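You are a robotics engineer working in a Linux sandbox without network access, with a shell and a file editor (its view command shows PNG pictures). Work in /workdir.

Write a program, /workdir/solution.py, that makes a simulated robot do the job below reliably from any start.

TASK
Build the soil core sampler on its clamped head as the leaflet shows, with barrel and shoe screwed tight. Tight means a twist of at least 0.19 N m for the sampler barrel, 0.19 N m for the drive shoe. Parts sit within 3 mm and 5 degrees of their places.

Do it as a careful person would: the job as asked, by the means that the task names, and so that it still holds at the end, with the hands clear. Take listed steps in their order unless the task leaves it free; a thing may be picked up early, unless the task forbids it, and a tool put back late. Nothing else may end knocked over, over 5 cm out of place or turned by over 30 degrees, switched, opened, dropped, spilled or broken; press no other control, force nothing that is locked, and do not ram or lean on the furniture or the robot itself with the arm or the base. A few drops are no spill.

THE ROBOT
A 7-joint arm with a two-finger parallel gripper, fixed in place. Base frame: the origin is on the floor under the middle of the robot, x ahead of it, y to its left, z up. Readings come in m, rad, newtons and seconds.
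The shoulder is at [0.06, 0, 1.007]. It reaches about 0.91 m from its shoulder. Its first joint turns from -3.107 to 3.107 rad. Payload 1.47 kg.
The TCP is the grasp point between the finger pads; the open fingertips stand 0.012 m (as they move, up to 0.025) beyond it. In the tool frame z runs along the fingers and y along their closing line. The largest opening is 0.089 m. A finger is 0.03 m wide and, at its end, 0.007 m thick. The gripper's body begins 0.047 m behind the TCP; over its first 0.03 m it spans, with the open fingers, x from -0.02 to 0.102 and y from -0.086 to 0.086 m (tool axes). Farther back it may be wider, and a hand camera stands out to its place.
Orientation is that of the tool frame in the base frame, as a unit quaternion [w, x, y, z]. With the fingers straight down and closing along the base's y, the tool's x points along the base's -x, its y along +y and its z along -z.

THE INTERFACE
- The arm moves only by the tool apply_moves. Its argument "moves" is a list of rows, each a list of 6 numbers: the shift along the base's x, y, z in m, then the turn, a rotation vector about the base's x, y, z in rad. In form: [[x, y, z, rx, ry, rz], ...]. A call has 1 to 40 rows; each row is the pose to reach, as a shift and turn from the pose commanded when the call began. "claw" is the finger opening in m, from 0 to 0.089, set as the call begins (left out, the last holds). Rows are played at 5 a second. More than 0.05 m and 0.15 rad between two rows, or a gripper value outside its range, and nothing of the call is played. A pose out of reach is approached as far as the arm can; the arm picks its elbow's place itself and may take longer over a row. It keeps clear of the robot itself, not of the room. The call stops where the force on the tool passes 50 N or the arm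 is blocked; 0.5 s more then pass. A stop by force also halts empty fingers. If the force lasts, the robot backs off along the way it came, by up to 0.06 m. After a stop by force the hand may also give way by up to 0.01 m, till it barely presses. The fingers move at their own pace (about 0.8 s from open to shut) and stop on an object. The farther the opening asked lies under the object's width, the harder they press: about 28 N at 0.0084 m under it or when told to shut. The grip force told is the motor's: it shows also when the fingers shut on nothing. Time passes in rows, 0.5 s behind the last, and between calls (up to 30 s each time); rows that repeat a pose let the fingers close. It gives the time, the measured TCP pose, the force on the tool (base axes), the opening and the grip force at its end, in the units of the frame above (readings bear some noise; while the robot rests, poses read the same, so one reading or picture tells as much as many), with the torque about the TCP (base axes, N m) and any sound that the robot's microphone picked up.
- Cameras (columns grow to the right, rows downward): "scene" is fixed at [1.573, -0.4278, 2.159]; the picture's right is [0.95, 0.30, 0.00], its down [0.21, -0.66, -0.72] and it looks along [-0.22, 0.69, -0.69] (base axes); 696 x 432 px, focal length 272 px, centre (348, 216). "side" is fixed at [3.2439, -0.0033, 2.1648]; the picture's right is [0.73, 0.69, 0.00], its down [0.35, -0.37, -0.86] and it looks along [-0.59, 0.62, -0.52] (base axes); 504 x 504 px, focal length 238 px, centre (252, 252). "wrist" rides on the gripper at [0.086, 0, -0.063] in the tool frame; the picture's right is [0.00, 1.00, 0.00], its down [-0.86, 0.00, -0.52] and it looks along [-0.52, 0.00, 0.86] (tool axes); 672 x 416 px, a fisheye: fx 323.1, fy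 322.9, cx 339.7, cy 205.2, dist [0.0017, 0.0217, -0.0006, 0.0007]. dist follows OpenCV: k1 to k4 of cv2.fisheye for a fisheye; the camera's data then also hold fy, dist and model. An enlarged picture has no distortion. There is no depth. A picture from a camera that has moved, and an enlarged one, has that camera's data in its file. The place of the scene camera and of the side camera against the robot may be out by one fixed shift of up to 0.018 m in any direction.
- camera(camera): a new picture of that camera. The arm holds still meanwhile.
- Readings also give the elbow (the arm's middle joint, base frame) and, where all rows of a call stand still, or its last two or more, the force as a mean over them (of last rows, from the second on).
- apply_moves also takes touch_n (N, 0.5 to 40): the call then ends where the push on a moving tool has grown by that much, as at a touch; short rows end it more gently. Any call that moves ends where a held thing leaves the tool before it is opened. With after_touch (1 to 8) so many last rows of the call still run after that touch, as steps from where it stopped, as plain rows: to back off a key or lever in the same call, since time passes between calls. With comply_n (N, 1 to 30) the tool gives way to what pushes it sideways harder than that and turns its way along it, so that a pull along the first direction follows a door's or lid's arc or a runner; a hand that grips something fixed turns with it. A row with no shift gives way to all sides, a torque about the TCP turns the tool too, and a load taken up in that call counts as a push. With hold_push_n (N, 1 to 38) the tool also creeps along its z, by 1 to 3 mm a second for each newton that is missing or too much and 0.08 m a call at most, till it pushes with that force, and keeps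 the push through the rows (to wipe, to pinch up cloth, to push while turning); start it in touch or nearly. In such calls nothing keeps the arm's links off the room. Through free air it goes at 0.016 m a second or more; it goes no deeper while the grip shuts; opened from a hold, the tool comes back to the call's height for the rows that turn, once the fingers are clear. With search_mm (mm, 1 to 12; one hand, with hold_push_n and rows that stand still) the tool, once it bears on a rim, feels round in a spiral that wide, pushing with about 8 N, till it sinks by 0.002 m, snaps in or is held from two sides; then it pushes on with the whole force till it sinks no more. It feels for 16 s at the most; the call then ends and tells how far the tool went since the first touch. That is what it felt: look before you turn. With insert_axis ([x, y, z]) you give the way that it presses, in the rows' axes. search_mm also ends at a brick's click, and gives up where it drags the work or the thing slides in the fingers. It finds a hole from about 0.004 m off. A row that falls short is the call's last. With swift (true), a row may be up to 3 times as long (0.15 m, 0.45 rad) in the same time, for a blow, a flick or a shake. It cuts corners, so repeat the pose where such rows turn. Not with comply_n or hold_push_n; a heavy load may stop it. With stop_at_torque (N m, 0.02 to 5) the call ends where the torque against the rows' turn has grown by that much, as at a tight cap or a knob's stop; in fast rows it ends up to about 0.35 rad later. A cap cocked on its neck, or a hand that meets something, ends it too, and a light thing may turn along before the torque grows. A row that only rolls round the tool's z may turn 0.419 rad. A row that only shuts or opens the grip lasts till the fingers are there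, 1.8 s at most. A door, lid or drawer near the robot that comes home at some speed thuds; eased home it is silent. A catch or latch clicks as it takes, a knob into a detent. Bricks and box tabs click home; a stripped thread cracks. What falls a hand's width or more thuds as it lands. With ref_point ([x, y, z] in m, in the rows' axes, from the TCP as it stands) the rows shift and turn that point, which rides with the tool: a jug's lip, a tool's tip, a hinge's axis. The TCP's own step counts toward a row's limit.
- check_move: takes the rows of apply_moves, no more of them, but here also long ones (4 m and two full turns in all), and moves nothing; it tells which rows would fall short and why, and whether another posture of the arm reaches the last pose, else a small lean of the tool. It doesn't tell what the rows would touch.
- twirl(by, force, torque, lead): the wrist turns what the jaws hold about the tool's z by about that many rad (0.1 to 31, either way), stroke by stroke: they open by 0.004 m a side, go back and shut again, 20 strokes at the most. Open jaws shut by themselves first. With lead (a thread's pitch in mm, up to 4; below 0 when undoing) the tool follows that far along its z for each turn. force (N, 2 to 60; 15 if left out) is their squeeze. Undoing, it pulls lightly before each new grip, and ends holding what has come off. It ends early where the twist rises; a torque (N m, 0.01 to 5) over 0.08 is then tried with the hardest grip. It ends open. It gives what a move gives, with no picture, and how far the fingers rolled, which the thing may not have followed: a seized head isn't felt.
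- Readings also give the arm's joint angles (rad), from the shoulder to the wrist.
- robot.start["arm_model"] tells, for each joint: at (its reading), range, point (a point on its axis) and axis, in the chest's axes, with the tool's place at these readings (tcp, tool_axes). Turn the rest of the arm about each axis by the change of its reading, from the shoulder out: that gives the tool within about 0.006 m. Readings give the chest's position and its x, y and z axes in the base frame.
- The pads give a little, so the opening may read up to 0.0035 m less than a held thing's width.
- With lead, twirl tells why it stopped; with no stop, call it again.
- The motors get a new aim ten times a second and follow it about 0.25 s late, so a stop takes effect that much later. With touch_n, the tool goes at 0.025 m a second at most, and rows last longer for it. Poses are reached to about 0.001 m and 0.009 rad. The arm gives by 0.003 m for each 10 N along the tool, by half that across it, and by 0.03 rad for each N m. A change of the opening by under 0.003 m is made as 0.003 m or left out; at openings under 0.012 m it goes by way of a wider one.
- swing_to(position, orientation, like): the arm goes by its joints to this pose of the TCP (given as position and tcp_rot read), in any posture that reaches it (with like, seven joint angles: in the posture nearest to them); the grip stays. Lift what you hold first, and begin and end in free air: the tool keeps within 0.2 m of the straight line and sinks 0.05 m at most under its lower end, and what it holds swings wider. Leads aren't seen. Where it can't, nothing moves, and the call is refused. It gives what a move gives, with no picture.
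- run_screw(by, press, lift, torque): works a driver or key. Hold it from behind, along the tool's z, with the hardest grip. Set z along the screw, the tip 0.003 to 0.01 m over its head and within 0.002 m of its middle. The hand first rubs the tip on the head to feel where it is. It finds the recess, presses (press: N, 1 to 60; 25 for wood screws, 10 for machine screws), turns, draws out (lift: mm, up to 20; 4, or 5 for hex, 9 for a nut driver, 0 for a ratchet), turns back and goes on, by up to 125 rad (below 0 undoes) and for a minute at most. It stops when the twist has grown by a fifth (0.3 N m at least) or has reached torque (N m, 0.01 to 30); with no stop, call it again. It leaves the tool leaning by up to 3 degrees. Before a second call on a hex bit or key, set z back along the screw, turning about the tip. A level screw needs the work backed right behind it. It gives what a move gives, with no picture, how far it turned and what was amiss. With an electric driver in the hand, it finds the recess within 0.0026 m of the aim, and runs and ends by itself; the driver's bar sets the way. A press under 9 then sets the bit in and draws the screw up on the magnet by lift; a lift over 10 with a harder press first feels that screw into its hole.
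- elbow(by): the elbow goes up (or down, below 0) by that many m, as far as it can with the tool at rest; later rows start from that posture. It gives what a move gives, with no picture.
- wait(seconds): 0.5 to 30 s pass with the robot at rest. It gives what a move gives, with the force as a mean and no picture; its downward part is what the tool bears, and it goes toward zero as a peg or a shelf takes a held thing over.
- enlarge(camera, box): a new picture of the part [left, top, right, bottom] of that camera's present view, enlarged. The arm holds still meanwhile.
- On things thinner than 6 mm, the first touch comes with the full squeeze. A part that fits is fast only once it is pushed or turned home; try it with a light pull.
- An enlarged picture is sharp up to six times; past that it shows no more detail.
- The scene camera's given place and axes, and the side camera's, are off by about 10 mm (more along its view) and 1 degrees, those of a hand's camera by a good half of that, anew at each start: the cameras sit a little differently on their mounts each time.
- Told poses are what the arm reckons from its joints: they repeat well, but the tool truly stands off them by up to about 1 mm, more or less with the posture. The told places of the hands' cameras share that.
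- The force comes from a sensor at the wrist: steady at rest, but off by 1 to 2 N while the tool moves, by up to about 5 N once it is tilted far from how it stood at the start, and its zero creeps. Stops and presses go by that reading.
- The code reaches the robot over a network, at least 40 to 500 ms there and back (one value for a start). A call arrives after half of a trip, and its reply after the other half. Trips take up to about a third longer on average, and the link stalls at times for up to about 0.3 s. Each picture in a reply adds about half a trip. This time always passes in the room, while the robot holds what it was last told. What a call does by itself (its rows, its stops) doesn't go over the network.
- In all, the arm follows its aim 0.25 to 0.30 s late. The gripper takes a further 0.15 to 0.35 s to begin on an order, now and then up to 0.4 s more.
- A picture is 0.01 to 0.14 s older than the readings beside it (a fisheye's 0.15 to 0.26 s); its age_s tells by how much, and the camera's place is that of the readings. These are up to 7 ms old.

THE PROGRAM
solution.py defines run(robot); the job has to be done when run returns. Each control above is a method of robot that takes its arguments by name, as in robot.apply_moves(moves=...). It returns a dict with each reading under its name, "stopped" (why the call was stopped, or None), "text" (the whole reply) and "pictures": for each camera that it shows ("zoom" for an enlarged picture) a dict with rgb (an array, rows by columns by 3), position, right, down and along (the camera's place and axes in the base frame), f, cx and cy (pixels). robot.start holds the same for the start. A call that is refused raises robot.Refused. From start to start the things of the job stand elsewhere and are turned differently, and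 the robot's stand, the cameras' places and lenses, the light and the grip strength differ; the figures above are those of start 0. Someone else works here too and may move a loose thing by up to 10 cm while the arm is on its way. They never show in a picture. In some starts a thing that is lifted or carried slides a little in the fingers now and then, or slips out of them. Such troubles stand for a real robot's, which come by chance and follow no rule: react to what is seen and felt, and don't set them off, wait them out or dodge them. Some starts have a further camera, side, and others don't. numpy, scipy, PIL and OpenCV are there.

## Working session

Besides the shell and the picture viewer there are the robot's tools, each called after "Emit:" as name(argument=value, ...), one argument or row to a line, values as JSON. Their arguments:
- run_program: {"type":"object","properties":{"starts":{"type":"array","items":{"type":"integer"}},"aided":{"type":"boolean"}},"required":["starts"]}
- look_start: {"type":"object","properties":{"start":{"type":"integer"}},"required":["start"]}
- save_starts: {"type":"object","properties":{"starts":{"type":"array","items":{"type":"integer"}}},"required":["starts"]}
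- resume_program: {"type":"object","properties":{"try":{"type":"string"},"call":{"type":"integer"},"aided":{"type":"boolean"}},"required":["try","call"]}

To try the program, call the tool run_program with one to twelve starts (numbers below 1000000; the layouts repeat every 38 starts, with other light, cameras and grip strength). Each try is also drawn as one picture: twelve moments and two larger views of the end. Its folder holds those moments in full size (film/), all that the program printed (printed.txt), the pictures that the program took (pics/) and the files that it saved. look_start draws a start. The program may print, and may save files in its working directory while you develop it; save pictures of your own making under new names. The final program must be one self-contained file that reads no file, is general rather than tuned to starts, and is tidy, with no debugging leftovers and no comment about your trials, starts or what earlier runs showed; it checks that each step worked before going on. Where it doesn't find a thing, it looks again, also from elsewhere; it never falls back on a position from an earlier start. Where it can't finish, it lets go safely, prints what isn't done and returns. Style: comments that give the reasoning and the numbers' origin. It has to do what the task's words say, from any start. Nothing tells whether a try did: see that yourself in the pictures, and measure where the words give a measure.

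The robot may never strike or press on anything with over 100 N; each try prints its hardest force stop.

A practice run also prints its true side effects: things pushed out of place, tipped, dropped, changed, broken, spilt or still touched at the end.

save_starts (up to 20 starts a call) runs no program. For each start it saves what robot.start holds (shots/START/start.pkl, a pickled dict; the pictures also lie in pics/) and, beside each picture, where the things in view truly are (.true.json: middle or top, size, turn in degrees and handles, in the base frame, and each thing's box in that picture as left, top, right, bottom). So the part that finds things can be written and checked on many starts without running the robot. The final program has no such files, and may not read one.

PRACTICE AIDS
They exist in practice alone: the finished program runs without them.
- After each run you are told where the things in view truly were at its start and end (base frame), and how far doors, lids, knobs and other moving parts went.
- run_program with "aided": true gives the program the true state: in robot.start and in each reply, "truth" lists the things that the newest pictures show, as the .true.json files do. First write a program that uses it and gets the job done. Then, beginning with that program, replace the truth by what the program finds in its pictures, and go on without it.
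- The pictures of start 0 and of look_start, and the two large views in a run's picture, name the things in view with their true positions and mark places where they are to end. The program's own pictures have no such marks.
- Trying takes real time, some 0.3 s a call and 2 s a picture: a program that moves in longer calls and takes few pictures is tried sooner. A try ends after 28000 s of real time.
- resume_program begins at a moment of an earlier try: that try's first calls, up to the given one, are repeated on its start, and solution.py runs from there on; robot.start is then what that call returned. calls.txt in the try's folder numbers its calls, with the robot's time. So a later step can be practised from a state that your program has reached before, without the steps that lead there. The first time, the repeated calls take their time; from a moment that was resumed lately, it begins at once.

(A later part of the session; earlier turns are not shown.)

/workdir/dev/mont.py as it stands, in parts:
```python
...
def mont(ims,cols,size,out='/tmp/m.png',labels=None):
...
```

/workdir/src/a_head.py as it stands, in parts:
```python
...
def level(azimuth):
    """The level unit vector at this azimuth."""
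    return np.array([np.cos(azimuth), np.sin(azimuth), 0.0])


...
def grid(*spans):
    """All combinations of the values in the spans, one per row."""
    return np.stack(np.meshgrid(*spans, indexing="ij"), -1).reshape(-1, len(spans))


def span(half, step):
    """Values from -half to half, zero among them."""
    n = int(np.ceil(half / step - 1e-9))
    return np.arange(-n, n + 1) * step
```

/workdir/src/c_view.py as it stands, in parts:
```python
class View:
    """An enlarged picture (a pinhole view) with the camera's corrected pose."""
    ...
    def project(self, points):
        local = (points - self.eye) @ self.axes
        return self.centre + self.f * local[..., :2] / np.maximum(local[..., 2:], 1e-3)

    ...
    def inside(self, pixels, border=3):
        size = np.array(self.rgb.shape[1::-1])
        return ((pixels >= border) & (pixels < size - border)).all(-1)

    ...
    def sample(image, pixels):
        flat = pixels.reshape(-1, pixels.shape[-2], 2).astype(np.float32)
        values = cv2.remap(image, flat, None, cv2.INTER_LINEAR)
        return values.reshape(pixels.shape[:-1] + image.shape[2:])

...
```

```bash
cd /workdir; for f in src/*.py; do echo "#### $f"; cat $f; done
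```

```text
#### src/a_head.py
"""Build the soil core sampler on its clamped head, in the leaflet's order."""
import cv2
import numpy as np
from scipy.optimize import least_squares
from scipy.spatial.transform import Rotation

MM = 0.001
UP = np.array([0.0, 0.0, 1.0])
TABLE = 0.740


def unit(v):
    return v / np.linalg.norm(v)


def turn(rotvec):
    return Rotation.from_rotvec(rotvec).as_matrix()


def rotvec_of(matrix):
    return Rotation.from_matrix(matrix).as_rotvec()


def level(azimuth):
    """The level unit vector at this azimuth."""
    return np.array([np.cos(azimuth), np.sin(azimuth), 0.0])


def azimuth_of(v):
    return np.arctan2(v[1], v[0])


def angle_between(a, b):
    return np.arctan2(np.linalg.norm(np.cross(a, b)), a @ b)


def across(axis):
    """Two unit vectors square to the axis and to each other."""
    u = unit(np.cross(axis, UP if abs(axis[2]) < 0.7 else level(0.0)))
    return u, np.cross(axis, u)


def grid(*spans):
    """All combinations of the values in the spans, one per row."""
    return np.stack(np.meshgrid(*spans, indexing="ij"), -1).reshape(-1, len(spans))


def span(half, step):
    """Values from -half to half, zero among them."""
    n = int(np.ceil(half / step - 1e-9))
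    return np.arange(-n, n + 1) * step


#### src/b_shape.py
class Pose:
    """Where a turned part is: its middle, and its axis from foot to top."""

    def __init__(self, middle, axis=UP):
        self.middle = np.array(middle, float)
        self.axis = unit(np.array(axis, float))

    def at(self, height):
        return self.middle + height * self.axis

    def moved(self, shift, rotvec=(0.0, 0.0, 0.0)):
        return Pose(self.middle + shift, turn(rotvec) @ self.axis)

    def into(self, p, R):
        """This pose in the axes of the frame (p, R)."""
        return Pose(R.T @ (self.middle - p), R.T @ self.axis)

    def out_of(self, p, R):
        return Pose(p + R @ self.middle, R @ self.axis)


class Shape:
    """A turned part, given by its cross-section.

    The outline runs up the outside and down the inside as (radius, height) in
    mm. A corner that shows as a sharp ring in a picture has a third entry, the
    weight of that ring in a fit.
    """

    CELL = 0.2 * MM

    def __init__(self, outline):
        corners = np.array([c[:2] for c in outline], float) * MM
        self.radius, self.height = corners.max(0)
        self.half = self.height / 2
        self.corners = corners - [0.0, self.half]
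        self.rings = [(*self.corners[i], c[2]) for i, c in enumerate(outline) if len(c) > 2]
        # The solid, drawn 0.4 mm lean so that a line of sight may graze it.
        solid = np.zeros((int(self.height / self.CELL) + 3, int(self.radius / self.CELL) + 3), np.uint8)
        cv2.fillPoly(solid, [np.round(corners / self.CELL + [0, 1]).astype(np.int32)], 1)
        self.solid = cv2.erode(solid, np.ones((5, 5), np.uint8)).astype(bool)

    def blocks(self, pose, points, eye):
        """Which of the points this part hides from the eye."""
        rays = eye - points
        rays /= np.linalg.norm(rays, axis=1)[:, None]
        nearest = np.einsum("ij,ij->i", pose.middle - points, rays)
        reach = np.hypot(self.radius, self.half)
        steps = np.maximum(nearest[:, None] + span(reach, 0.9 * MM), 0.5 * MM)
        local = (points - pose.middle)[:, None] + steps[..., None] * rays[:, None]
        z = local @ pose.axis
        r = np.sqrt(np.maximum((local ** 2).sum(-1) - z ** 2, 0.0))
        row = np.clip((z + self.half) / self.CELL + 1.5, 0, self.solid.shape[0] - 1).astype(int)
        col = np.minimum(r / self.CELL + 0.5, self.solid.shape[1] - 1).astype(int)
        return self.solid[row, col].any(1)

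    def edges(self, pose, eye, spacing=2 * MM):
        """Points, tangents and weights along the rings and flanks seen from the eye."""
        sight = eye - pose.middle
        high = sight @ pose.axis
        side = sight - high * pose.axis + 1e-6 * across(pose.axis)[0]
        u = unit(side)
        v = np.cross(pose.axis, u)
        points, tangents, weights = [], [], []
        for r, z, weight in self.rings:
            t = np.linspace(0, 2 * np.pi, max(16, int(2 * np.pi * r / spacing)), endpoint=False)[:, None]
            points.append(pose.at(z) + r * (np.cos(t) * u + np.sin(t) * v))
            tangents.append(np.cos(t) * v - np.sin(t) * u)
            weights.append(np.full(len(t), weight))
        for (r0, z0), (r1, z1) in zip(self.corners, self.corners[1:]):
            if z1 - z0 < 4 * MM or min(r0, r1) < 3 * MM:
                continue
            # A flank lies where the wall's normal is square to the line of sight.
            cos = (r0 + (r1 - r0) / (z1 - z0) * (high - z0)) / np.linalg.norm(side)
            if abs(cos) < 0.95:
                t = np.linspace(0.1, 0.9, max(3, int((z1 - z0) / spacing)))[:, None]
                for sin in np.sqrt(1 - cos ** 2) * np.array([1, -1]):
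                    out = cos * u + sin * v
                    run = (r1 - r0) * out + (z1 - z0) * pose.axis
                    points.append(pose.at(z0) + r0 * out + t * run)
                    tangents.append(np.tile(unit(run), (len(t), 1)))
                    weights.append(np.ones(len(t)))
        points, tangents, weights = (np.concatenate(x) for x in (points, tangents, weights))
        seen = ~self.blocks(pose, points, eye)
        return points[seen], tangents[seen], weights[seen]


#### src/c_view.py
class View:
    """An enlarged picture (a pinhole view) with the camera's corrected pose."""

    def __init__(self, picture, mount=np.zeros(6)):
        self.rgb = np.asarray(picture["rgb"], np.float32)
        self.f = picture["f"]
        self.centre = np.array([picture["cx"], picture["cy"]])
        self.told_eye = np.array(picture["position"], float)
        axes = np.array([picture["right"], picture["down"], picture["along"]], float).T
        self.told_axes = Rotation.from_matrix(axes).as_matrix()
        self.covers = []  # tests for what stands between the camera and a part
        self.slopes = {}
        self.set_mount(mount)

    def set_mount(self, mount):
        """Apply the mount's error: a shift and a turn in the camera's own axes."""
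        self.eye = self.told_eye + self.told_axes @ mount[:3]
        self.axes = self.told_axes @ turn(mount[3:])

    def project(self, points):
        local = (points - self.eye) @ self.axes
        return self.centre + self.f * local[..., :2] / np.maximum(local[..., 2:], 1e-3)

    def onto(self, pixels, height):
        """Where the pixels' lines of sight meet the level plane at this height."""
        flat = (np.asarray(pixels, float) - self.centre) / self.f
        rays = np.concatenate([flat, np.ones_like(flat[..., :1])], -1) @ self.axes.T
        return self.eye + rays * (height - self.eye[2]) / np.minimum(rays[..., 2:], -1e-3)

    def inside(self, pixels, border=3):
        size = np.array(self.rgb.shape[1::-1])
        return ((pixels >= border) & (pixels < size - border)).all(-1)

    def pixel_size(self, point):
        return ((point - self.eye) @ self.axes[:, 2]) / self.f

    @staticmethod
    def sample(image, pixels):
        flat = pixels.reshape(-1, pixels.shape[-2], 2).astype(np.float32)
        values = cv2.remap(image, flat, None, cv2.INTER_LINEAR)
        return values.reshape(pixels.shape[:-1] + image.shape[2:])

    def edge_at(self, pixels, normals, blur):
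        """The squared colour step across the normals, and how edge-like it is (0 to 1)."""
        if blur not in self.slopes:
            # The root evens out the contrast of black and of bright parts.
            image = cv2.GaussianBlur(np.sqrt((self.rgb + 4) / 255), (0, 0), blur)
            dx, dy = (cv2.Sobel(image, cv2.CV_32F, *d) * (blur / 8) for d in ((1, 0), (0, 1)))
            tensor = np.dstack([(dx * dx).sum(2), (dx * dy).sum(2), (dy * dy).sum(2)])
            grain = np.median(tensor[::4, ::4, 0] + tensor[::4, ::4, 2])
            self.slopes[blur] = tensor, 0.012 ** 2 + 2 * grain
        tensor, floor = self.slopes[blur]
        t = self.sample(tensor, pixels)
        nx, ny = normals[..., 0], normals[..., 1]
        step = np.maximum(t[..., 0] * nx * nx + 2 * t[..., 1] * nx * ny + t[..., 2] * ny * ny, 0.0)
        along = np.maximum(t[..., 0] + t[..., 2] - step, 0.0)
        return step, step / (step + 6 * along + floor)

    def outline(self, shape, pose, spacing=2 * MM):
        """The part's edges as they should show: points, pixels, normals and weights."""
        points, tangents, weights = shape.edges(pose, self.eye, spacing)
        pixels = self.project(points)
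        keep = self.inside(pixels)
        for cover in self.covers:
            keep &= ~cover(points, self.eye)
        run = self.project(points + 0.1 * MM * tangents) - pixels
        normals = run[:, ::-1] * [1, -1] / (np.linalg.norm(run, axis=1)[:, None] + 1e-9)
        return points[keep], pixels[keep], normals[keep], weights[keep]

    def search(self, shape, poses, shifts, step):
        """The best of the poses, each tried with all shifts (step apart), and its score."""
        best = (0.0, poses[0])
        for pose in poses:
            blur = float(np.clip(np.round(0.6 * step / self.pixel_size(pose.middle)), 1, 8))
            points, _, normals, weights = self.outline(shape, pose, 3 * MM)
            if len(points) < 20:
                continue
            _, edgy = self.edge_at(self.project(points + shifts[:, None]), normals, blur)
            scores = edgy @ weights / weights.sum()
            if scores.max() > best[0]:
                best = (scores.max(), pose.moved(shifts[scores.argmax()]))
        return best[1], best[0]

    def match(self, pixels, normals, reach):
        """For each point, the offset (px) to the edge within reach and the trust in it."""
        offsets = span(reach + 1, 0.5)
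        step, edgy = self.edge_at(pixels[:, None] + offsets[:, None] * normals[:, None], normals[:, None], 1.0)
        step = np.sqrt(step)
        peak = (step[:, 1:-1] >= step[:, :-2]) & (step[:, 1:-1] > step[:, 2:])
        merit = peak * np.sqrt(step[:, 1:-1]) * edgy[:, 1:-1] * np.exp(-(offsets[1:-1] / reach) ** 2)
        rows, i = np.arange(len(pixels)), merit.argmax(1) + 1
        left, top, right = step[rows, i - 1], step[rows, i], step[rows, i + 1]
        between = np.clip(0.5 * (right - left) / (2 * top - left - right + 1e-9), -0.5, 0.5)
        return offsets[i] + 0.5 * between, edgy[rows, i] * (merit.max(1) > 0)

    def fit(self, shape, pose, free, reach=1.0 * MM):
        """Pull the pose onto the picture's edges.

        Each row of free is one way the part may move (a shift and a turn), as
        long as it is likely to have moved. Returns the pose and its support:
        the share of the outline that lies on an edge.
        """
        free, moved, support = np.array(free, float), np.zeros(len(free)), 0.0
        pixel = self.pixel_size(pose.middle)
        for share in (1.0, 1.0, 0.7, 0.5, 0.4, 0.3, 0.3):
            window = max(2.0, share * reach / pixel)
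            points, pixels, normals, weights = self.outline(shape, pose)
            if len(points) < 20:
                return pose, 0.0
            offsets, trust = self.match(pixels, normals, window)
            ways = free[:, None, :3] + np.cross(free[:, None, 3:], points - pose.middle)
            slope = ((self.project(points + 0.01 * ways) - pixels) * normals).sum(-1).T / 0.01
            change = np.zeros(len(free))
            for _ in range(4):
                miss = offsets - slope @ change
                # Neighbouring points err alike, so ten of them count as one.
                w = 0.1 * weights * trust / (1 + (miss / (0.35 * window)) ** 2)
                change = np.linalg.solve(slope.T * w @ slope + np.eye(len(free)), slope.T * w @ offsets - moved)
            moved += change
            pose = pose.moved(*np.split(change @ free, 2))
            near = np.abs(offsets - slope @ change) < max(1.2, 0.3 * MM / pixel)
            support = (weights * near * (trust > 0.4)).sum() / weights.sum()
        return pose, support


def ways(shifts=(), turns=()):
    """Rows for View.fit from shift vectors and turn vectors."""
    return [np.r_[s, 0, 0, 0] for s in shifts] + [np.r_[0, 0, 0, t] for t in turns]


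#### src/d_parts.py
# Cross-sections, measured in close pictures. The head's starts on the clamp block.
HEAD = Shape([(0, 0), (22.5, 0), (22.5, 11, 0.5), (21.5, 12, 0.5), (19, 12), (19, 22), (18.8, 23, 0.5),
              (18, 24, 1), (16.1, 24, 1), (15.3, 23.2, 0.5), (15.3, 12), (4, 12), (4, 27.5, 0.7),
              (3, 28.5, 1), (0, 28.5)])
SHAPES = {
    "piston": Shape([(4, 0), (12.3, 0, 1), (12.4, 17, 0.5), (12.35, 22, 1), (10.35, 24, 1), (0, 24),
                     (0, 17), (4, 17)]),
    "liner": Shape([(12.7, 0.8), (13.4, 0, 0.7), (15, 0, 1), (15, 79.2, 1), (14.3, 80, 0.7), (13.4, 80, 1),
                    (12.7, 79.2, 0.7)]),
    "barrel": Shape([(20.3, 0, 0.7), (22.9, 0, 1), (23.2, 11.4, 0.5), (23.1, 40), (23.4, 40), (23.4, 65),
                     (23.1, 69.2, 0.7), (22.3, 70, 1), (19, 70), (18.9, 78.5, 0.5), (17.7, 80, 1),
                     (16, 80, 1), (15.3, 79.2, 0.5), (15.3, 14), (19.5, 13), (19.5, 1)]),
    "catcher": Shape([(10.1, 0), (12.25, 0, 1), (12.25, 7.4), (15.05, 7.4, 1), (15, 14.7, 1), (14.2, 15.5, 1),
                      (10.9, 15.5, 1), (10.1, 14.7, 0.7)]),
    "shoe": Shape([(20.3, 0, 0.7), (23.3, 0, 1), (23.5, 17.6, 0.3), (23.35, 19.3, 1), (13.55, 38, 1),
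                   (12.1, 38, 1), (11.3, 37, 0.7), (11.3, 25), (19.5, 12), (19.5, 1)]),
}
```

```bash
cd /workdir; cat dev/x0.py; echo ------; cat dev/lib.py; echo -----; cat dev/mont.py; echo ----; cat solution.py | tail -40
```

```text
import pickle, numpy as np, cv2
from scipy.spatial.transform import Rotation as Rot
np.set_printoptions(precision=4,suppress=True,linewidth=200)
UP=np.array([0,0,1.])
def rv(v): return Rot.from_rotvec(v).as_matrix()
def logR(R): return Rot.from_matrix(R).as_rotvec()
def quat(R):
    q=Rot.from_matrix(R).as_quat(); return [float(q[3]),float(q[0]),float(q[1]),float(q[2])]
def unq(q): return Rot.from_quat([q[1],q[2],q[3],q[0]]).as_matrix()
def tool(yaw,pitch=0.):
    """yaw: azimuth of tool -x (way the camera looks); pitch>0: fingers point that way, camera low"""
    return rv(UP*yaw)@rv([0,-pitch,0])@np.diag([-1.,1,-1])
class Arm:
    def __init__(s,robot):
        s.r=robot; s.take(robot.start); s.shots=[]
        w=robot.start['pictures'].get('wrist') if robot.start.get('pictures') else None
        s.Cp=np.array([0.086,0,-0.063]); s.CR=np.array([[0,1,0],[-0.8557,0,-0.5175],[-0.5175,0,0.8557]]).T
        if w is not None:
            s.Cp=s.R.T@(w['position']-s.p); s.CR=s.R.T@np.array([w['right'],w['down'],w['along']]).T
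    def take(s,r):
        if 'position' in r:
            s.last=r; s.p=np.array(r['position']); s.R=unq(r['tcp_rot']); s.q=np.array(r['joint angles']); s.w=r['width']
        return r
    def show(s,tag=''):
        r=s.last
        print(tag,'t',r['time_s'],'p',s.p,'F',r['contact_force'],'T',r['ft_torque'],'w',r['width'],r['gripper_force'],'stop',(r['stopped'] or '')[:70])
        ex=[l for l in r['text'].split('\n') if not l.startswith(('time_s','position','tcp_rot','contact_force','ft_torque','width','gripper_force','joint angles','elbow','chest','joints allow','stopped in'))]
        if ex: print('    ',ex)
    def go(s,p,R=None,step=0.04,turn=0.13,rot=None,**k):
        d=np.array(p)-s.p; w=logR((s.R if R is None else R)@s.R.T) if rot is None else np.array(rot)
        n=int(max(1,np.ceil(max(np.linalg.norm(d)/step,np.linalg.norm(w)/turn))))
        if n>40:
            s.go(s.p+d/2,rot=w/2,step=step,turn=turn,**k); return s.go(p,rot=w/2,step=step,turn=turn,**k)
        rows=[[float(x) for x in np.r_[d,w]*(i+1)/n] for i in range(n)]
        return s.take(s.r.apply_moves(moves=rows,**k))
    def rel(s,d,n=1,w=(0,0,0),**k):
        rows=[[float(x) for x in np.r_[d,w]*(i+1)/n] for i in range(n)]
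        return s.take(s.r.apply_moves(moves=rows,**k))
    def claw(s,w,n=1): return s.take(s.r.apply_moves(moves=[[0]*6]*n,claw=w))
    def swing(s,p,R,like=None):
        k={} if like is None else {'like':[float(x) for x in like]}
        return s.take(s.r.swing_to(position=[float(x) for x in p],orientation=quat(R),**k))
    def pix(s,P):
        v=(s.R@s.CR).T@(np.array(P)-s.p-s.R@s.Cp); rho=np.hypot(v[0],v[1]); th=np.arctan2(rho,v[2])
        td=th*(1+0.0017*th**2+0.0217*th**4)
        return np.array([339.7,205.2])+323*td*v[:2]/max(rho,1e-9),np.linalg.norm(v)
    def zoom(s,P,rad,tag=''):
        c,d=s.pix(P); h=max(40,323*rad/d)
        box=[int(max(0,c[0]-h)),int(max(0,c[1]-h)),int(min(672,c[0]+h)),int(min(416,c[1]+h))]
        r=s.take(s.r.enlarge(camera='wrist',box=box))
        s.shots.append(dict(tag=tag,pic=r['pictures']['zoom'],p=s.p,R=s.R,box=box,q=s.q,keys=list(r)))
    def cam(s,name='wrist',tag=''):
        r=s.take(s.r.camera(camera=name)); s.shots.append(dict(tag=tag,pic=r['pictures'][name],p=s.p,R=s.R,q=s.q))
    def zscene(s,P,rad,name='scene',tag=''):
        c=s.r.start['pictures'][name] if not hasattr(s,'sc') else s.sc
        v=np.array([c['right'],c['down'],c['along']])@(np.array(P)-c['position']); u=np.array([c['cx'],c['cy']])+c['f']*v[:2]/v[2]; h=c['f']*rad/v[2]
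        r=s.take(s.r.enlarge(camera=name,box=[int(max(0,u[0]-h*1.5)),int(max(0,u[1]-h)),int(min(696,u[0]+h*1.5)),int(min(432,u[1]+h))]))
        s.shots.append(dict(tag=tag,pic=r['pictures']['zoom'],p=s.p,R=s.R,q=s.q))
    def save(s): pickle.dump(s.shots,open('shots.pkl','wb'))
def tip(w): return -0.030+np.sqrt(0.055**2-(w/2-0.009)**2)
def fine(a,p,R):
    a.go(p,R); a.go(p,R)
def over(a,xy,yaw,hi=0.93):
    cur=np.arctan2(-a.R[1,0],-a.R[0,0]); u=lambda y:(y-0.45)%(2*np.pi)+0.45-2*np.pi
    a.go([a.p[0],a.p[1],max(hi,a.p[2])],tool(cur))
    a.go([xy[0],xy[1],a.p[2]],rot=UP*(u(yaw)-u(cur)))
def truth(a,n):
    for t in a.last.get('truth',{}).get('things',[]) if isinstance(a.last.get('truth'),dict) else a.last.get('truth',[]):
        if n in t['name']: print('   TRUE',t['name'],t['centre'],t['yaw'],t['tilt'],t['foot_top_z'])
def tpose(a,n):
    T=a.last['truth']; T=T['things'] if isinstance(T,dict) else T
    for t in T:
        if n in t['name']: return np.array(t['centre']),np.radians(t['yaw'])
------
import glob,pickle,sys,json,time
sys.path.insert(0,'/workdir/dev')
from mont import mont
exec(compile(''.join(open(f).read() for f in sorted(glob.glob('/workdir/src/*.py'))),'all','exec'))
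np.set_printoptions(precision=4,suppress=True,linewidth=200)
def draw(v,shape,pose,im=None,col=(0,255,255),sp=2*MM):
    if im is None: im=(255*(v.rgb[:,:,::-1]/255)**0.75).astype('u1').copy()
    for u in v.outline(shape,pose,sp)[1]: cv2.circle(im,(int(round(u[0]*8)),int(round(u[1]*8))),10,col,-1,cv2.LINE_AA,3)
    return im
-----
import sys,pickle,cv2,numpy as np
def mont(ims,cols,size,out='/tmp/m.png',labels=None):
    o=[]
    for i,im in enumerate(ims):
        h,w=im.shape[:2]; k=size/max(h,w); im=cv2.resize(im,(int(round(w*k)),int(round(h*k))),interpolation=cv2.INTER_AREA)
        cv2.putText(im,str(labels[i] if labels else i),(3,14),0,0.5,(0,255,255),1); o.append(im)
    H=max(i.shape[0] for i in o); W=max(i.shape[1] for i in o)
    o=[np.pad(i,((0,H-i.shape[0]),(0,W-i.shape[1]),(0,0))) for i in o]
    while len(o)%cols: o.append(np.zeros_like(o[0]))
    cv2.imwrite(out,np.vstack([np.hstack(o[i:i+cols]) for i in range(0,len(o),cols)]))
if __name__=='__main__':
    if sys.argv[3].endswith('.pkl'):
        S=pickle.load(open(sys.argv[3],'rb')); idx=[int(x) for x in sys.argv[4:]] or range(len(S))
        mont([S[i]['pic']['rgb'][:,:,::-1].copy() for i in idx],int(sys.argv[1]),int(sys.argv[2]),labels=[f"{i} {S[i]['tag']}" for i in idx])
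    else: mont([cv2.imread(f) for f in sys.argv[3:]],int(sys.argv[1]),int(sys.argv[2]),labels=[f.split('/')[-1] for f in sys.argv[3:]])
----
        return np.array([339.7,205.2])+323*td*v[:2]/max(rho,1e-9),np.linalg.norm(v)
    def zoom(s,P,rad,tag=''):
        c,d=s.pix(P); h=max(40,323*rad/d)
        box=[int(max(0,c[0]-h)),int(max(0,c[1]-h)),int(min(672,c[0]+h)),int(min(416,c[1]+h))]
        r=s.take(s.r.enlarge(camera='wrist',box=box))
        s.shots.append(dict(tag=tag,pic=r['pictures']['zoom'],p=s.p,R=s.R,box=box,q=s.q,keys=list(r)))
    def cam(s,name='wrist',tag=''):
        r=s.take(s.r.camera(camera=name)); s.shots.append(dict(tag=tag,pic=r['pictures'][name],p=s.p,R=s.R,q=s.q))
    def zscene(s,P,rad,name='scene',tag=''):
        c=s.r.start['pictures'][name] if not hasattr(s,'sc') else s.sc
        v=np.array([c['right'],c['down'],c['along']])@(np.array(P)-c['position']); u=np.array([c['cx'],c['cy']])+c['f']*v[:2]/v[2]; h=c['f']*rad/v[2]
        r=s.take(s.r.enlarge(camera=name,box=[int(max(0,u[0]-h*1.5)),int(max(0,u[1]-h)),int(min(696,u[0]+h*1.5)),int(min(432,u[1]+h))]))
        s.shots.append(dict(tag=tag,pic=r['pictures']['zoom'],p=s.p,R=s.R,q=s.q))
    def save(s): pickle.dump(s.shots,open('shots.pkl','wb'))
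def tip(w): return -0.030+np.sqrt(0.055**2-(w/2-0.009)**2)
def fine(a,p,R):
    a.go(p,R); a.go(p,R)
def over(a,xy,yaw,hi=0.93):
    cur=np.arctan2(-a.R[1,0],-a.R[0,0]); u=lambda y:(y-0.45)%(2*np.pi)+0.45-2*np.pi
    a.go([a.p[0],a.p[1],max(hi,a.p[2])],tool(cur))
    a.go([xy[0],xy[1],a.p[2]],rot=UP*(u(yaw)-u(cur)))
def truth(a,n):
    for t in a.last.get('truth',{}).get('things',[]) if isinstance(a.last.get('truth'),dict) else a.last.get('truth',[]):
        if n in t['name']: print('   TRUE',t['name'],t['centre'],t['yaw'],t['tilt'],t['foot_top_z'])
def tpose(a,n):
    T=a.last['truth']; T=T['things'] if isinstance(T,dict) else T
    for t in T:
        if n in t['name']: return np.array(t['centre']),np.radians(t['yaw'])
def run(robot):
    a=Arm(robot); T={}
    for i,(az,r) in enumerate([(0.48,0.50),(0.15,0.52),(0.80,0.50)]):
        P=np.array([0.06+r*np.cos(az),r*np.sin(az),1.14]); R=tool(az-np.pi,-0.543)
        if i==0: a.swing(P,R,like=[az,-0.2,0,2,0,0.8,0])
        else: a.go(P,R,step=0.048)
        for box in ([130,0,546,416],):
            r=robot.enlarge(camera='wrist',box=box); a.shots.append(dict(tag='z',pic=r['pictures']['zoom'],p=a.p,R=a.R,q=a.q,truth=r['truth']))
        if i==0:
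            a.cam(tag='raw')
            r=robot.enlarge(camera='wrist',box=[0,0,672,416]); a.shots.append(dict(tag='wide',pic=r['pictures']['zoom'],p=a.p,R=a.R,q=a.q,truth=r['truth']))
    a.save()
```

```bash
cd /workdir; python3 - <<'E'
import sys,pickle,glob
sys.path.insert(0,'dev')
from mont import mont
ims=[];lab=[]
for f in sorted(glob.glob('runs/013_start*/shots.pkl')):
    S=pickle.load(open(f,'rb'))
    ims.append(S[0]['pic']['rgb'][:,:,::-1].copy());lab.append(f.split('/')[1][4:])
mont(ims,4,480,labels=lab)
S=pickle.load(open('runs/013_start38/shots.pkl','rb'))
for t in S[0]['truth']: print(t)
E
```

```text
{'name': 'ejector piston', 'centre': [0.547, 0.386, 0.752], 'size': [0.025, 0.025, 0.024], 'yaw': 26.0, 'tilt': 0, 'foot_top_z': [0.74, 0.764]}
{'name': 'core liner', 'centre': [0.55, 0.27, 0.78], 'size': [0.03, 0.03, 0.08], 'yaw': 27.0, 'tilt': 0, 'foot_top_z': [0.74, 0.82]}
{'name': 'core catcher', 'centre': [0.733, 0.19, 0.748], 'size': [0.03, 0.03, 0.016], 'yaw': 134.0, 'tilt': 0, 'foot_top_z': [0.74, 0.755]}
{'name': 'sampler barrel', 'centre': [0.747, 0.333, 0.763], 'size': [0.047, 0.047, 0.08], 'yaw': 19.0, 'tilt': 90, 'foot_top_z': [0.74, 0.787]}
{'name': 'drive shoe', 'centre': [0.695, 0.104, 0.759], 'size': [0.047, 0.047, 0.038], 'yaw': 132.0, 'tilt': 0, 'foot_top_z': [0.74, 0.778]}
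```

View /tmp/m.png

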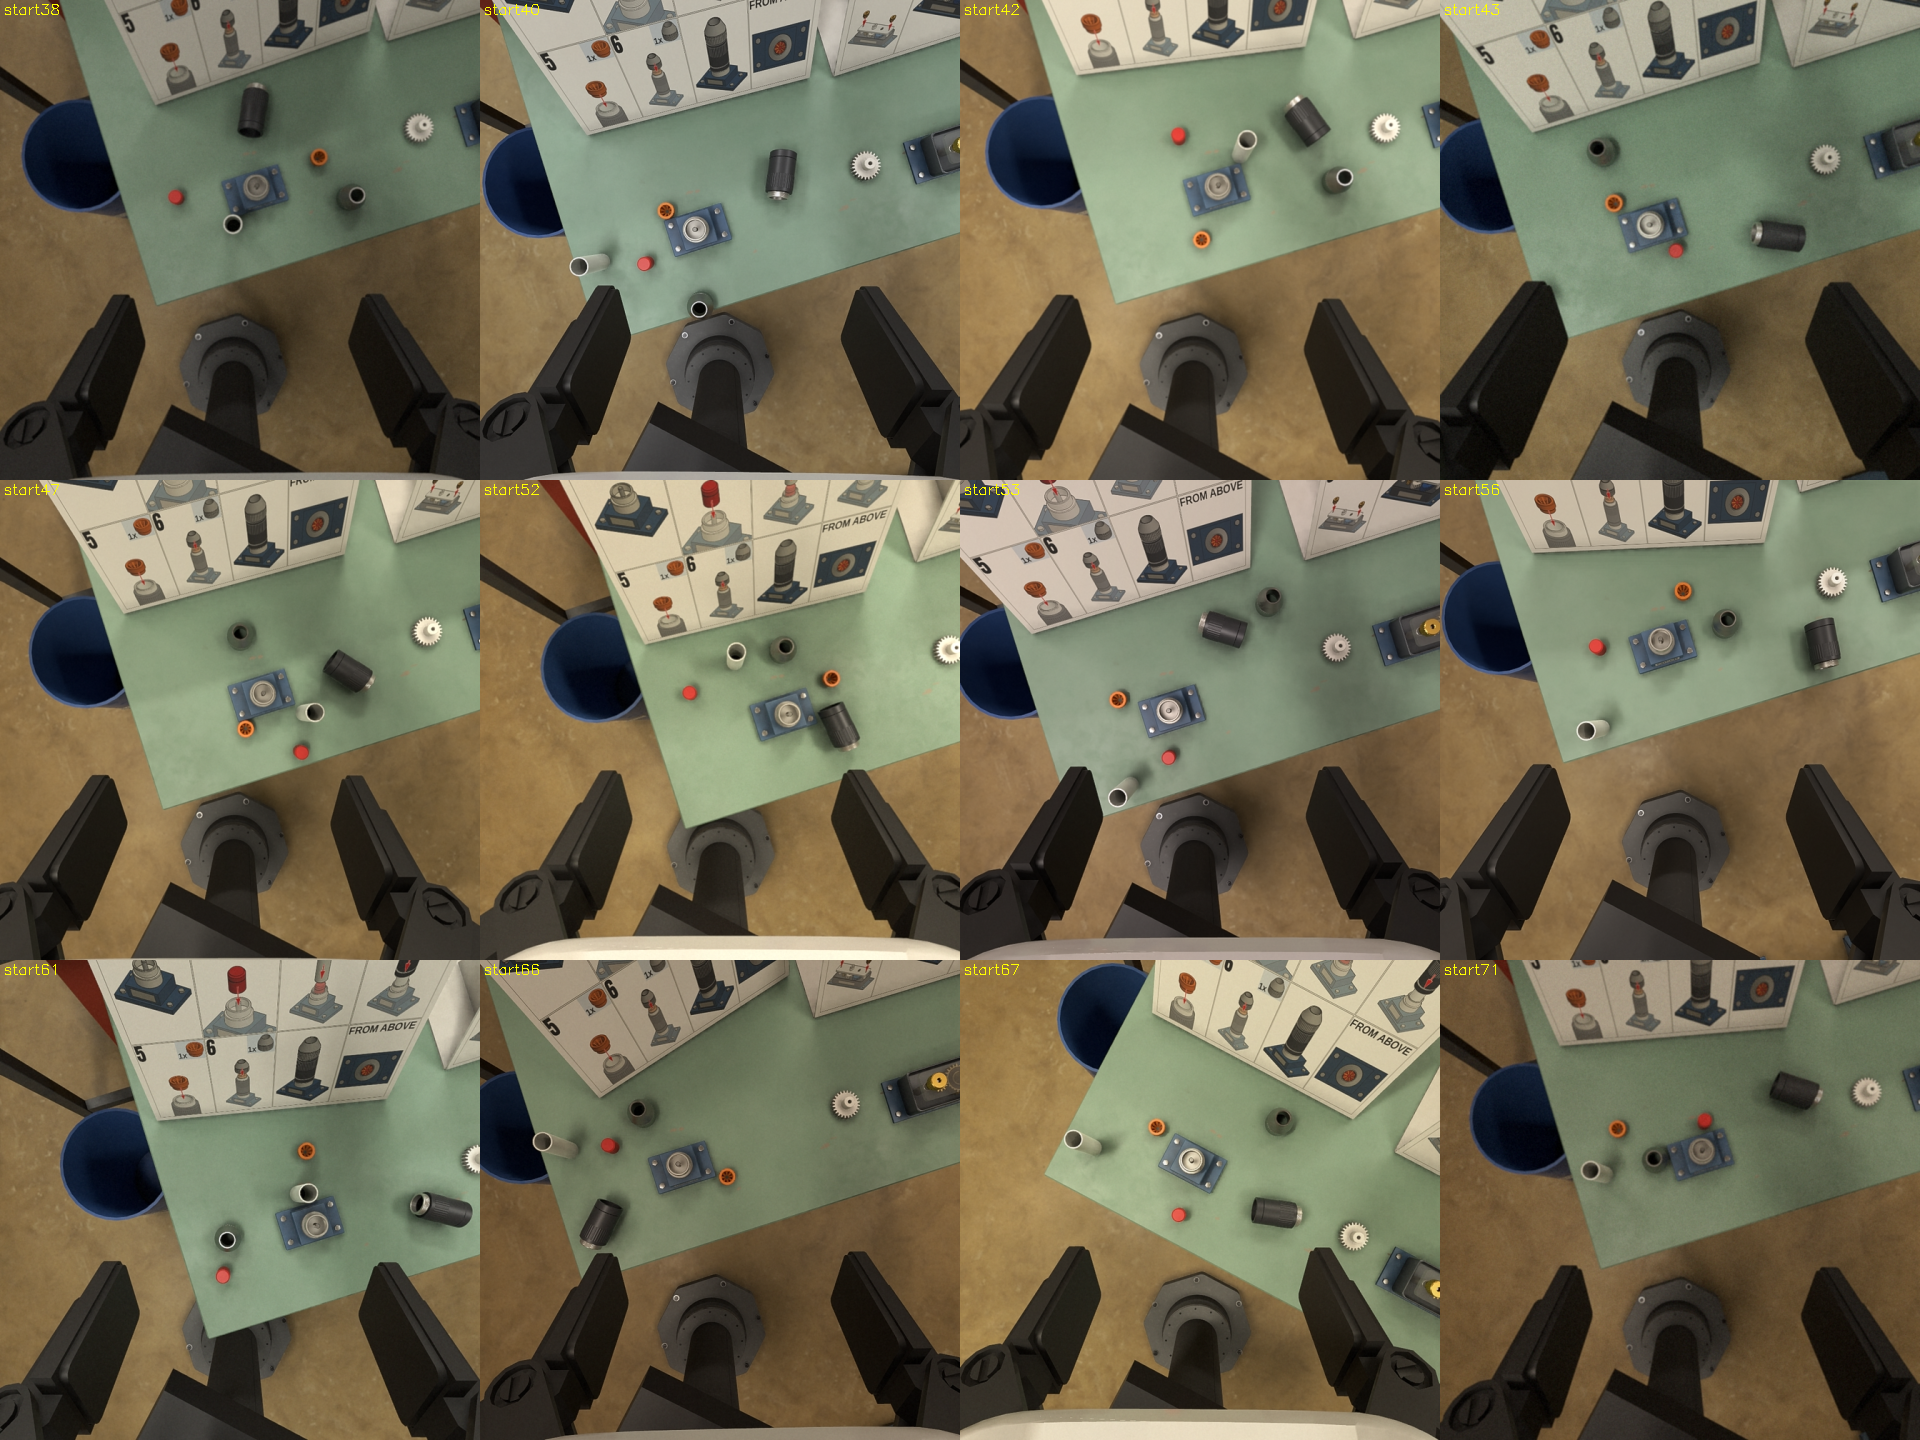

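View /workdir/start0/pics/000_scene.png

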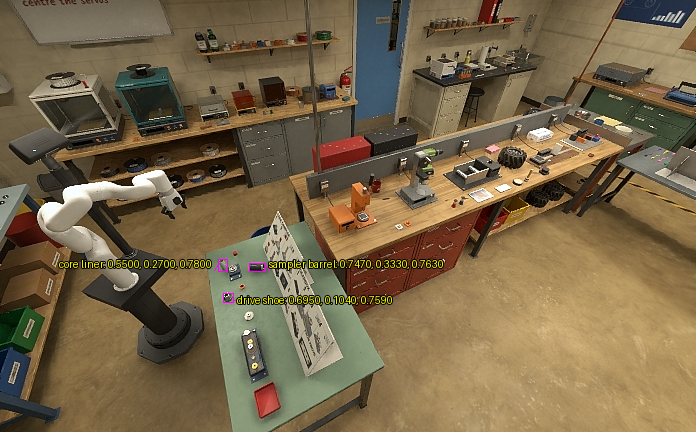

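```bash
cd /workdir; python3 - <<'E'
import pickle,numpy as np
np.set_printoptions(precision=4,suppress=True,linewidth=200)
s=pickle.load(open('shots/0/start.pkl','rb'))
for k,v in s.items():
    if k not in('pictures','text'): print(k,':',v)
for i in range(0,38,3):
    s=pickle.load(open(f'shots/{i}/start.pkl','rb')); print(i,s['position'],s['tcp_rot'],s['joint angles'],s['chest position'],s['chest axes'][0],list(s['pictures']))
E
cat /tmp/col.py | head -40; tail -5 runs/011_start8/printed.txt
```

```text
stopped : None
time_s : 0.0
position : [0.2484, 0.378, 1.0389]
tcp_rot : [0.0, 0.002, 1.0, -0.001]
contact_force : [0.0, 0.0, 0.0]
ft_torque : [0.0, 0.0, 0.0]
width : 0.0888
gripper_force : 0.0
joint angles : [1.114, -0.19, -0.005, 2.039, -0.002, 1.295, -2.03]
elbow : [0.0581, -0.004, 1.3051]
chest position : [-0.0, 0.0, 1.007]
chest axes : [[1.0, 0.0002, 0.0], [-0.0002, 1.0, 0.0], [0.0, 0.0, 1.0]]
arm_model : {'at': [1.11317, -0.19094, -0.00471, 2.03854, -0.00105, 1.29521, -2.02964], 'range': [[-3.05433, 3.05433], [-2.02458, 2.05949], [-3.05433, 3.05433], [-0.05236, 3.15905], [-3.05433, 3.05433], [-1.65806, 3.10669], [-3.05433, 3.05433]], 'point': [[0.06, 0.0, 0.0], [0.06, 0.0, 0.0], [0.0354, -0.0499, 0.2877], [0.0584, -0.0038, 0.2976], [0.2147, 0.3101, 0.2786], [0.2147, 0.3101, 0.2786], [0.2486, 0.378, 0.1816]], 'axis': [[0.0, 0.0, 1.0], [-0.8971, 0.4418, 0.0], [-0.0839, -0.1703, 0.9818], [-0.8951, 0.4459, 0.0009], [0.4287, 0.8612, -0.2731], [-0.8952, 0.4456, -0.0001], [-0.0004, -0.001, -1.0]], 'slides': [False, False, False, False, False, False, False], 'tcp': [0.2485, 0.3779, 0.0318], 'tool_axes': [[-1.0, 0.0031, 0.0004], [0.0031, 1.0, -0.001], [-0.0004, -0.001, -1.0]]}
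0 [0.2484, 0.378, 1.0389] [0.0, 0.002, 1.0, -0.001] [1.114, -0.19, -0.005, 2.039, -0.002, 1.295, -2.03] [-0.0, 0.0, 1.007] [1.0, 0.0002, 0.0] ['scene', 'wrist', 'side']
3 [0.3878, 0.2518, 1.0801] [0.0, 0.0, 1.0, 0.0] [0.717, -0.222, -0.054, 1.95, -0.012, 1.414, -2.475] [-0.0001, 0.0, 1.007] [1.0, 0.0002, 0.0] ['scene', 'wrist', 'side']
6 [0.2107, 0.4746, 1.0828] [0.0, 0.0, 1.0, 0.0] [1.253, 0.068, 0.012, 1.628, 0.0, 1.445, -1.878] [0.0001, -0.0, 1.007] [1.0, 0.0002, 0.0] ['scene', 'wrist', 'side']
9 [0.4123, 0.2179, 1.0359] [0.0, -0.002, 1.0, 0.001] [0.913, -0.232, -0.323, 2.073, -0.075, 1.288, -2.525] [-0.0, -0.0001, 1.007] [1.0, 0.0002, 0.0] ['scene', 'wrist', 'side']
12 [0.4435, -0.0386, 1.0457] [0.001, -0.001, 1.0, 0.0] [1.333, -0.834, -0.995, 2.087, -0.672, 1.588, -2.625] [-0.0001, 0.0001, 1.007] [1.0, 0.0002, 0.0] ['scene', 'wrist', 'side']
15 [0.5262, -0.0941, 1.0092] [0.0, -0.001, 1.0, -0.001] [-1.995, -0.819, 1.344, 1.868, 0.792, 1.529, 2.349] [0.0, -0.0, 1.0071] [1.0, 0.0002, 0.0] ['scene', 'wrist', 'side']
18 [0.5255, -0.0465, 1.0321] [-0.001, 0.0, 1.0, 0.001] [1.662, -0.771, -1.306, 1.841, -0.735, 1.557, -2.674] [0.0001, 0.0001, 1.0071] [1.0, 0.0002, 0.0] ['scene', 'wrist', 'side']
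21 [0.2976, 0.3894, 1.0408] [0.0, 0.0, 1.0, 0.0] [1.014, -0.079, 0.009, 1.916, 0.0, 1.304, -2.119] [-0.0001, 0.0001, 1.0068] [1.0, 0.0002, 0.0] ['scene', 'wrist', 'side']
24 [0.4364, 0.0271, 1.0924] [0.0, 0.0, 1.0, -0.002] [1.412, -0.723, -0.906, 1.983, -0.55, 1.646, -2.538] [0.0, -0.0001, 1.007] [1.0, 0.0002, 0.0] ['scene', 'wrist', 'side']
27 [0.2612, 0.3196, 1.0191] [0.0, 0.0, 1.0, 0.0] [1.016, -0.339, -0.007, 2.232, -0.003, 1.248, -2.131] [-0.0001, 0.0, 1.007] [1.0, 0.0002, 0.0] ['scene', 'wrist', 'side']
30 [0.4394, 0.2038, 1.0825] [0.0, 0.0, 1.0, 0.0] [0.946, -0.178, -0.408, 1.883, -0.072, 1.422, -2.588] [0.0002, 0.0, 1.0069] [1.0, 0.0002, 0.0] ['scene', 'wrist', 'side']
33 [0.5258, -0.0934, 1.0148] [0.0, 0.0, 1.0, 0.0] [-1.984, -0.792, 1.344, 1.857, 0.768, 1.525, 2.367] [0.0002, 0.0001, 1.007] [1.0, 0.0002, 0.0] ['scene', 'wrist', 'side']
36 [0.332, 0.4163, 1.0614] [0.001, 0.0, 1.0, 0.0] [0.969, 0.061, 0.026, 1.698, -0.003, 1.381, -2.149] [0.0001, -0.0, 1.0068] [1.0, 0.0002, 0.0] ['scene', 'wrist', 'side']
exec(open('/workdir/dev/lib.py').read())
F=sorted(glob.glob('runs/013_*/shots.pkl')); ims=[]
def tones(rgb):
    im=cv2.GaussianBlur(rgb,(0,0),1.0)+4
    L=np.log(im); a=L[...,0]-L[...,1]; b=L[...,2]-L[...,1]
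    g=(a<-0.04)&(b<-0.04)&(im[...,1]>45)
    ref=np.array([np.median(x[g]) for x in (a,b,L[...,1])])
    return np.dstack([a,b,L[...,1]])-ref,ref
for f in F:
    s=pickle.load(open(f,'rb'))[0]; v=View(s['pic']); T,ref=tones(v.rgb); print(f[9:16],ref.round(2),end=' ')
    if f[9:16] in('start38','start43','start53','start67'):
        ims.append(np.clip(128+T[:480,:,0]*400,0,255).astype('u1')); ims.append(np.clip(128+T[:480,:,1]*400,0,255).astype('u1')); ims.append(np.clip(128+T[:480,:,2]*100,0,255).astype('u1'))
    for t in s['truth']:
        if t['name'].split()[-1] in('piston','catcher','barrel','idler'):
            u=v.project(np.array(t['centre'])).astype(int); P=T[max(0,u[1]-16):u[1]+16,max(0,u[0]-16):u[0]+16].reshape(-1,3)
            if len(P)>500:
                k=np.argsort(-P[:,0] if 'barrel' not in t['name'] else P[:,2])[:200]; print(t['name'].split()[-1][:4],np.median(P[k],0).round(2),end=' ')
    print()
mont([cv2.applyColorMap(i,cv2.COLORMAP_TURBO) for i in ims],3,520)
   TRUE drive shoe [0.484, 0.265, 0.873] 133.0 0 [0.854, 0.892]
twirl t 414.1 p [0.4847 0.2662 0.8817] F [0.0, -0.4, -0.1] T [0.05, -0.03, 0.01] w 0.0703 0.1 stop the twist at the wrist rose to the torque asked for
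     ['mean force: [-0.05, -0.32, 0.09]', 'fingers rolled: 5.777', 'strokes: 5', 'stopped: the twist at the wrist rose to the torque asked for']
[ 0.305  0.211  0.272  2.046 -0.086  0.897  0.061]
   TRUE drive shoe [0.484, 0.265, 0.871] 138.0 0 [0.852, 0.89]
```

```bash
cd /workdir; cat > /tmp/plate.py <<'E'
exec(open('/workdir/dev/lib.py').read())
S=pickle.load(open('runs/005_start8/shots.pkl','rb'))
print([(i,s['tag']) for i,s in enumerate(S)])
mount=np.array([.0025,.0013,.0082,.0086,-.006,.0066])
ims=[]
c=np.array([0.4847,0.2648])
u=level(-np.pi/4);w=level(np.pi/4)
for i,s in enumerate(S):
    if 'dist' in s['pic'] : continue
    v=View(s['pic'],mount)
    P=np.r_[c,0.77]
    if not v.inside(v.project(np.array([P+0.045*u,P-0.045*u]))).all(): continue
    for z in (0.746,0.770):
        g=grid(span(0.05,0.0002),span(0.07,0.0002)); n=len(span(0.05,0.0002))
        pts=np.r_[c,z]+g[:,1:]*u-g[:,:1]*w
        im=v.sample(v.rgb,v.project(pts).reshape(n,-1,2))
        im=(255*(im[:,:,::-1]/255)**0.6).astype('u1').copy()
        for k in range(-7,8):
            cv2.line(im,(350+50*k,240),(350+50*k,260),(0,255,255)); cv2.line(im,(340,250+50*k),(360,250+50*k),(0,255,255))
        ims.append(im)
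    print(i,v.eye)
mont(ims[:4],2,701)
E
python3 /tmp/plate.py
```

```text
[(0, 'head'), (1, 'head'), (2, 'head'), (3, 'head'), (4, 'head'), (5, 'head'), (6, 'head'), (7, 'head'), (8, 'head'), (9, 'head'), (10, 'piston'), (11, 'piston'), (12, 'piston'), (13, 'shoe'), (14, 'shoe'), (15, 'shoe'), (16, 'catcher'), (17, 'catcher'), (18, 'catcher'), (19, 'liner'), (20, 'liner'), (21, 'liner'), (22, 'barrel'), (23, 'barrel'), (24, 'barrel')]
0 [0.3781 0.2622 0.9674]
3 [0.5941 0.2731 0.9668]
5 [0.4523 0.157  0.9673]
7 [0.4886 0.2716 1.0762]
8 [0.4788 0.2632 0.9764]
```

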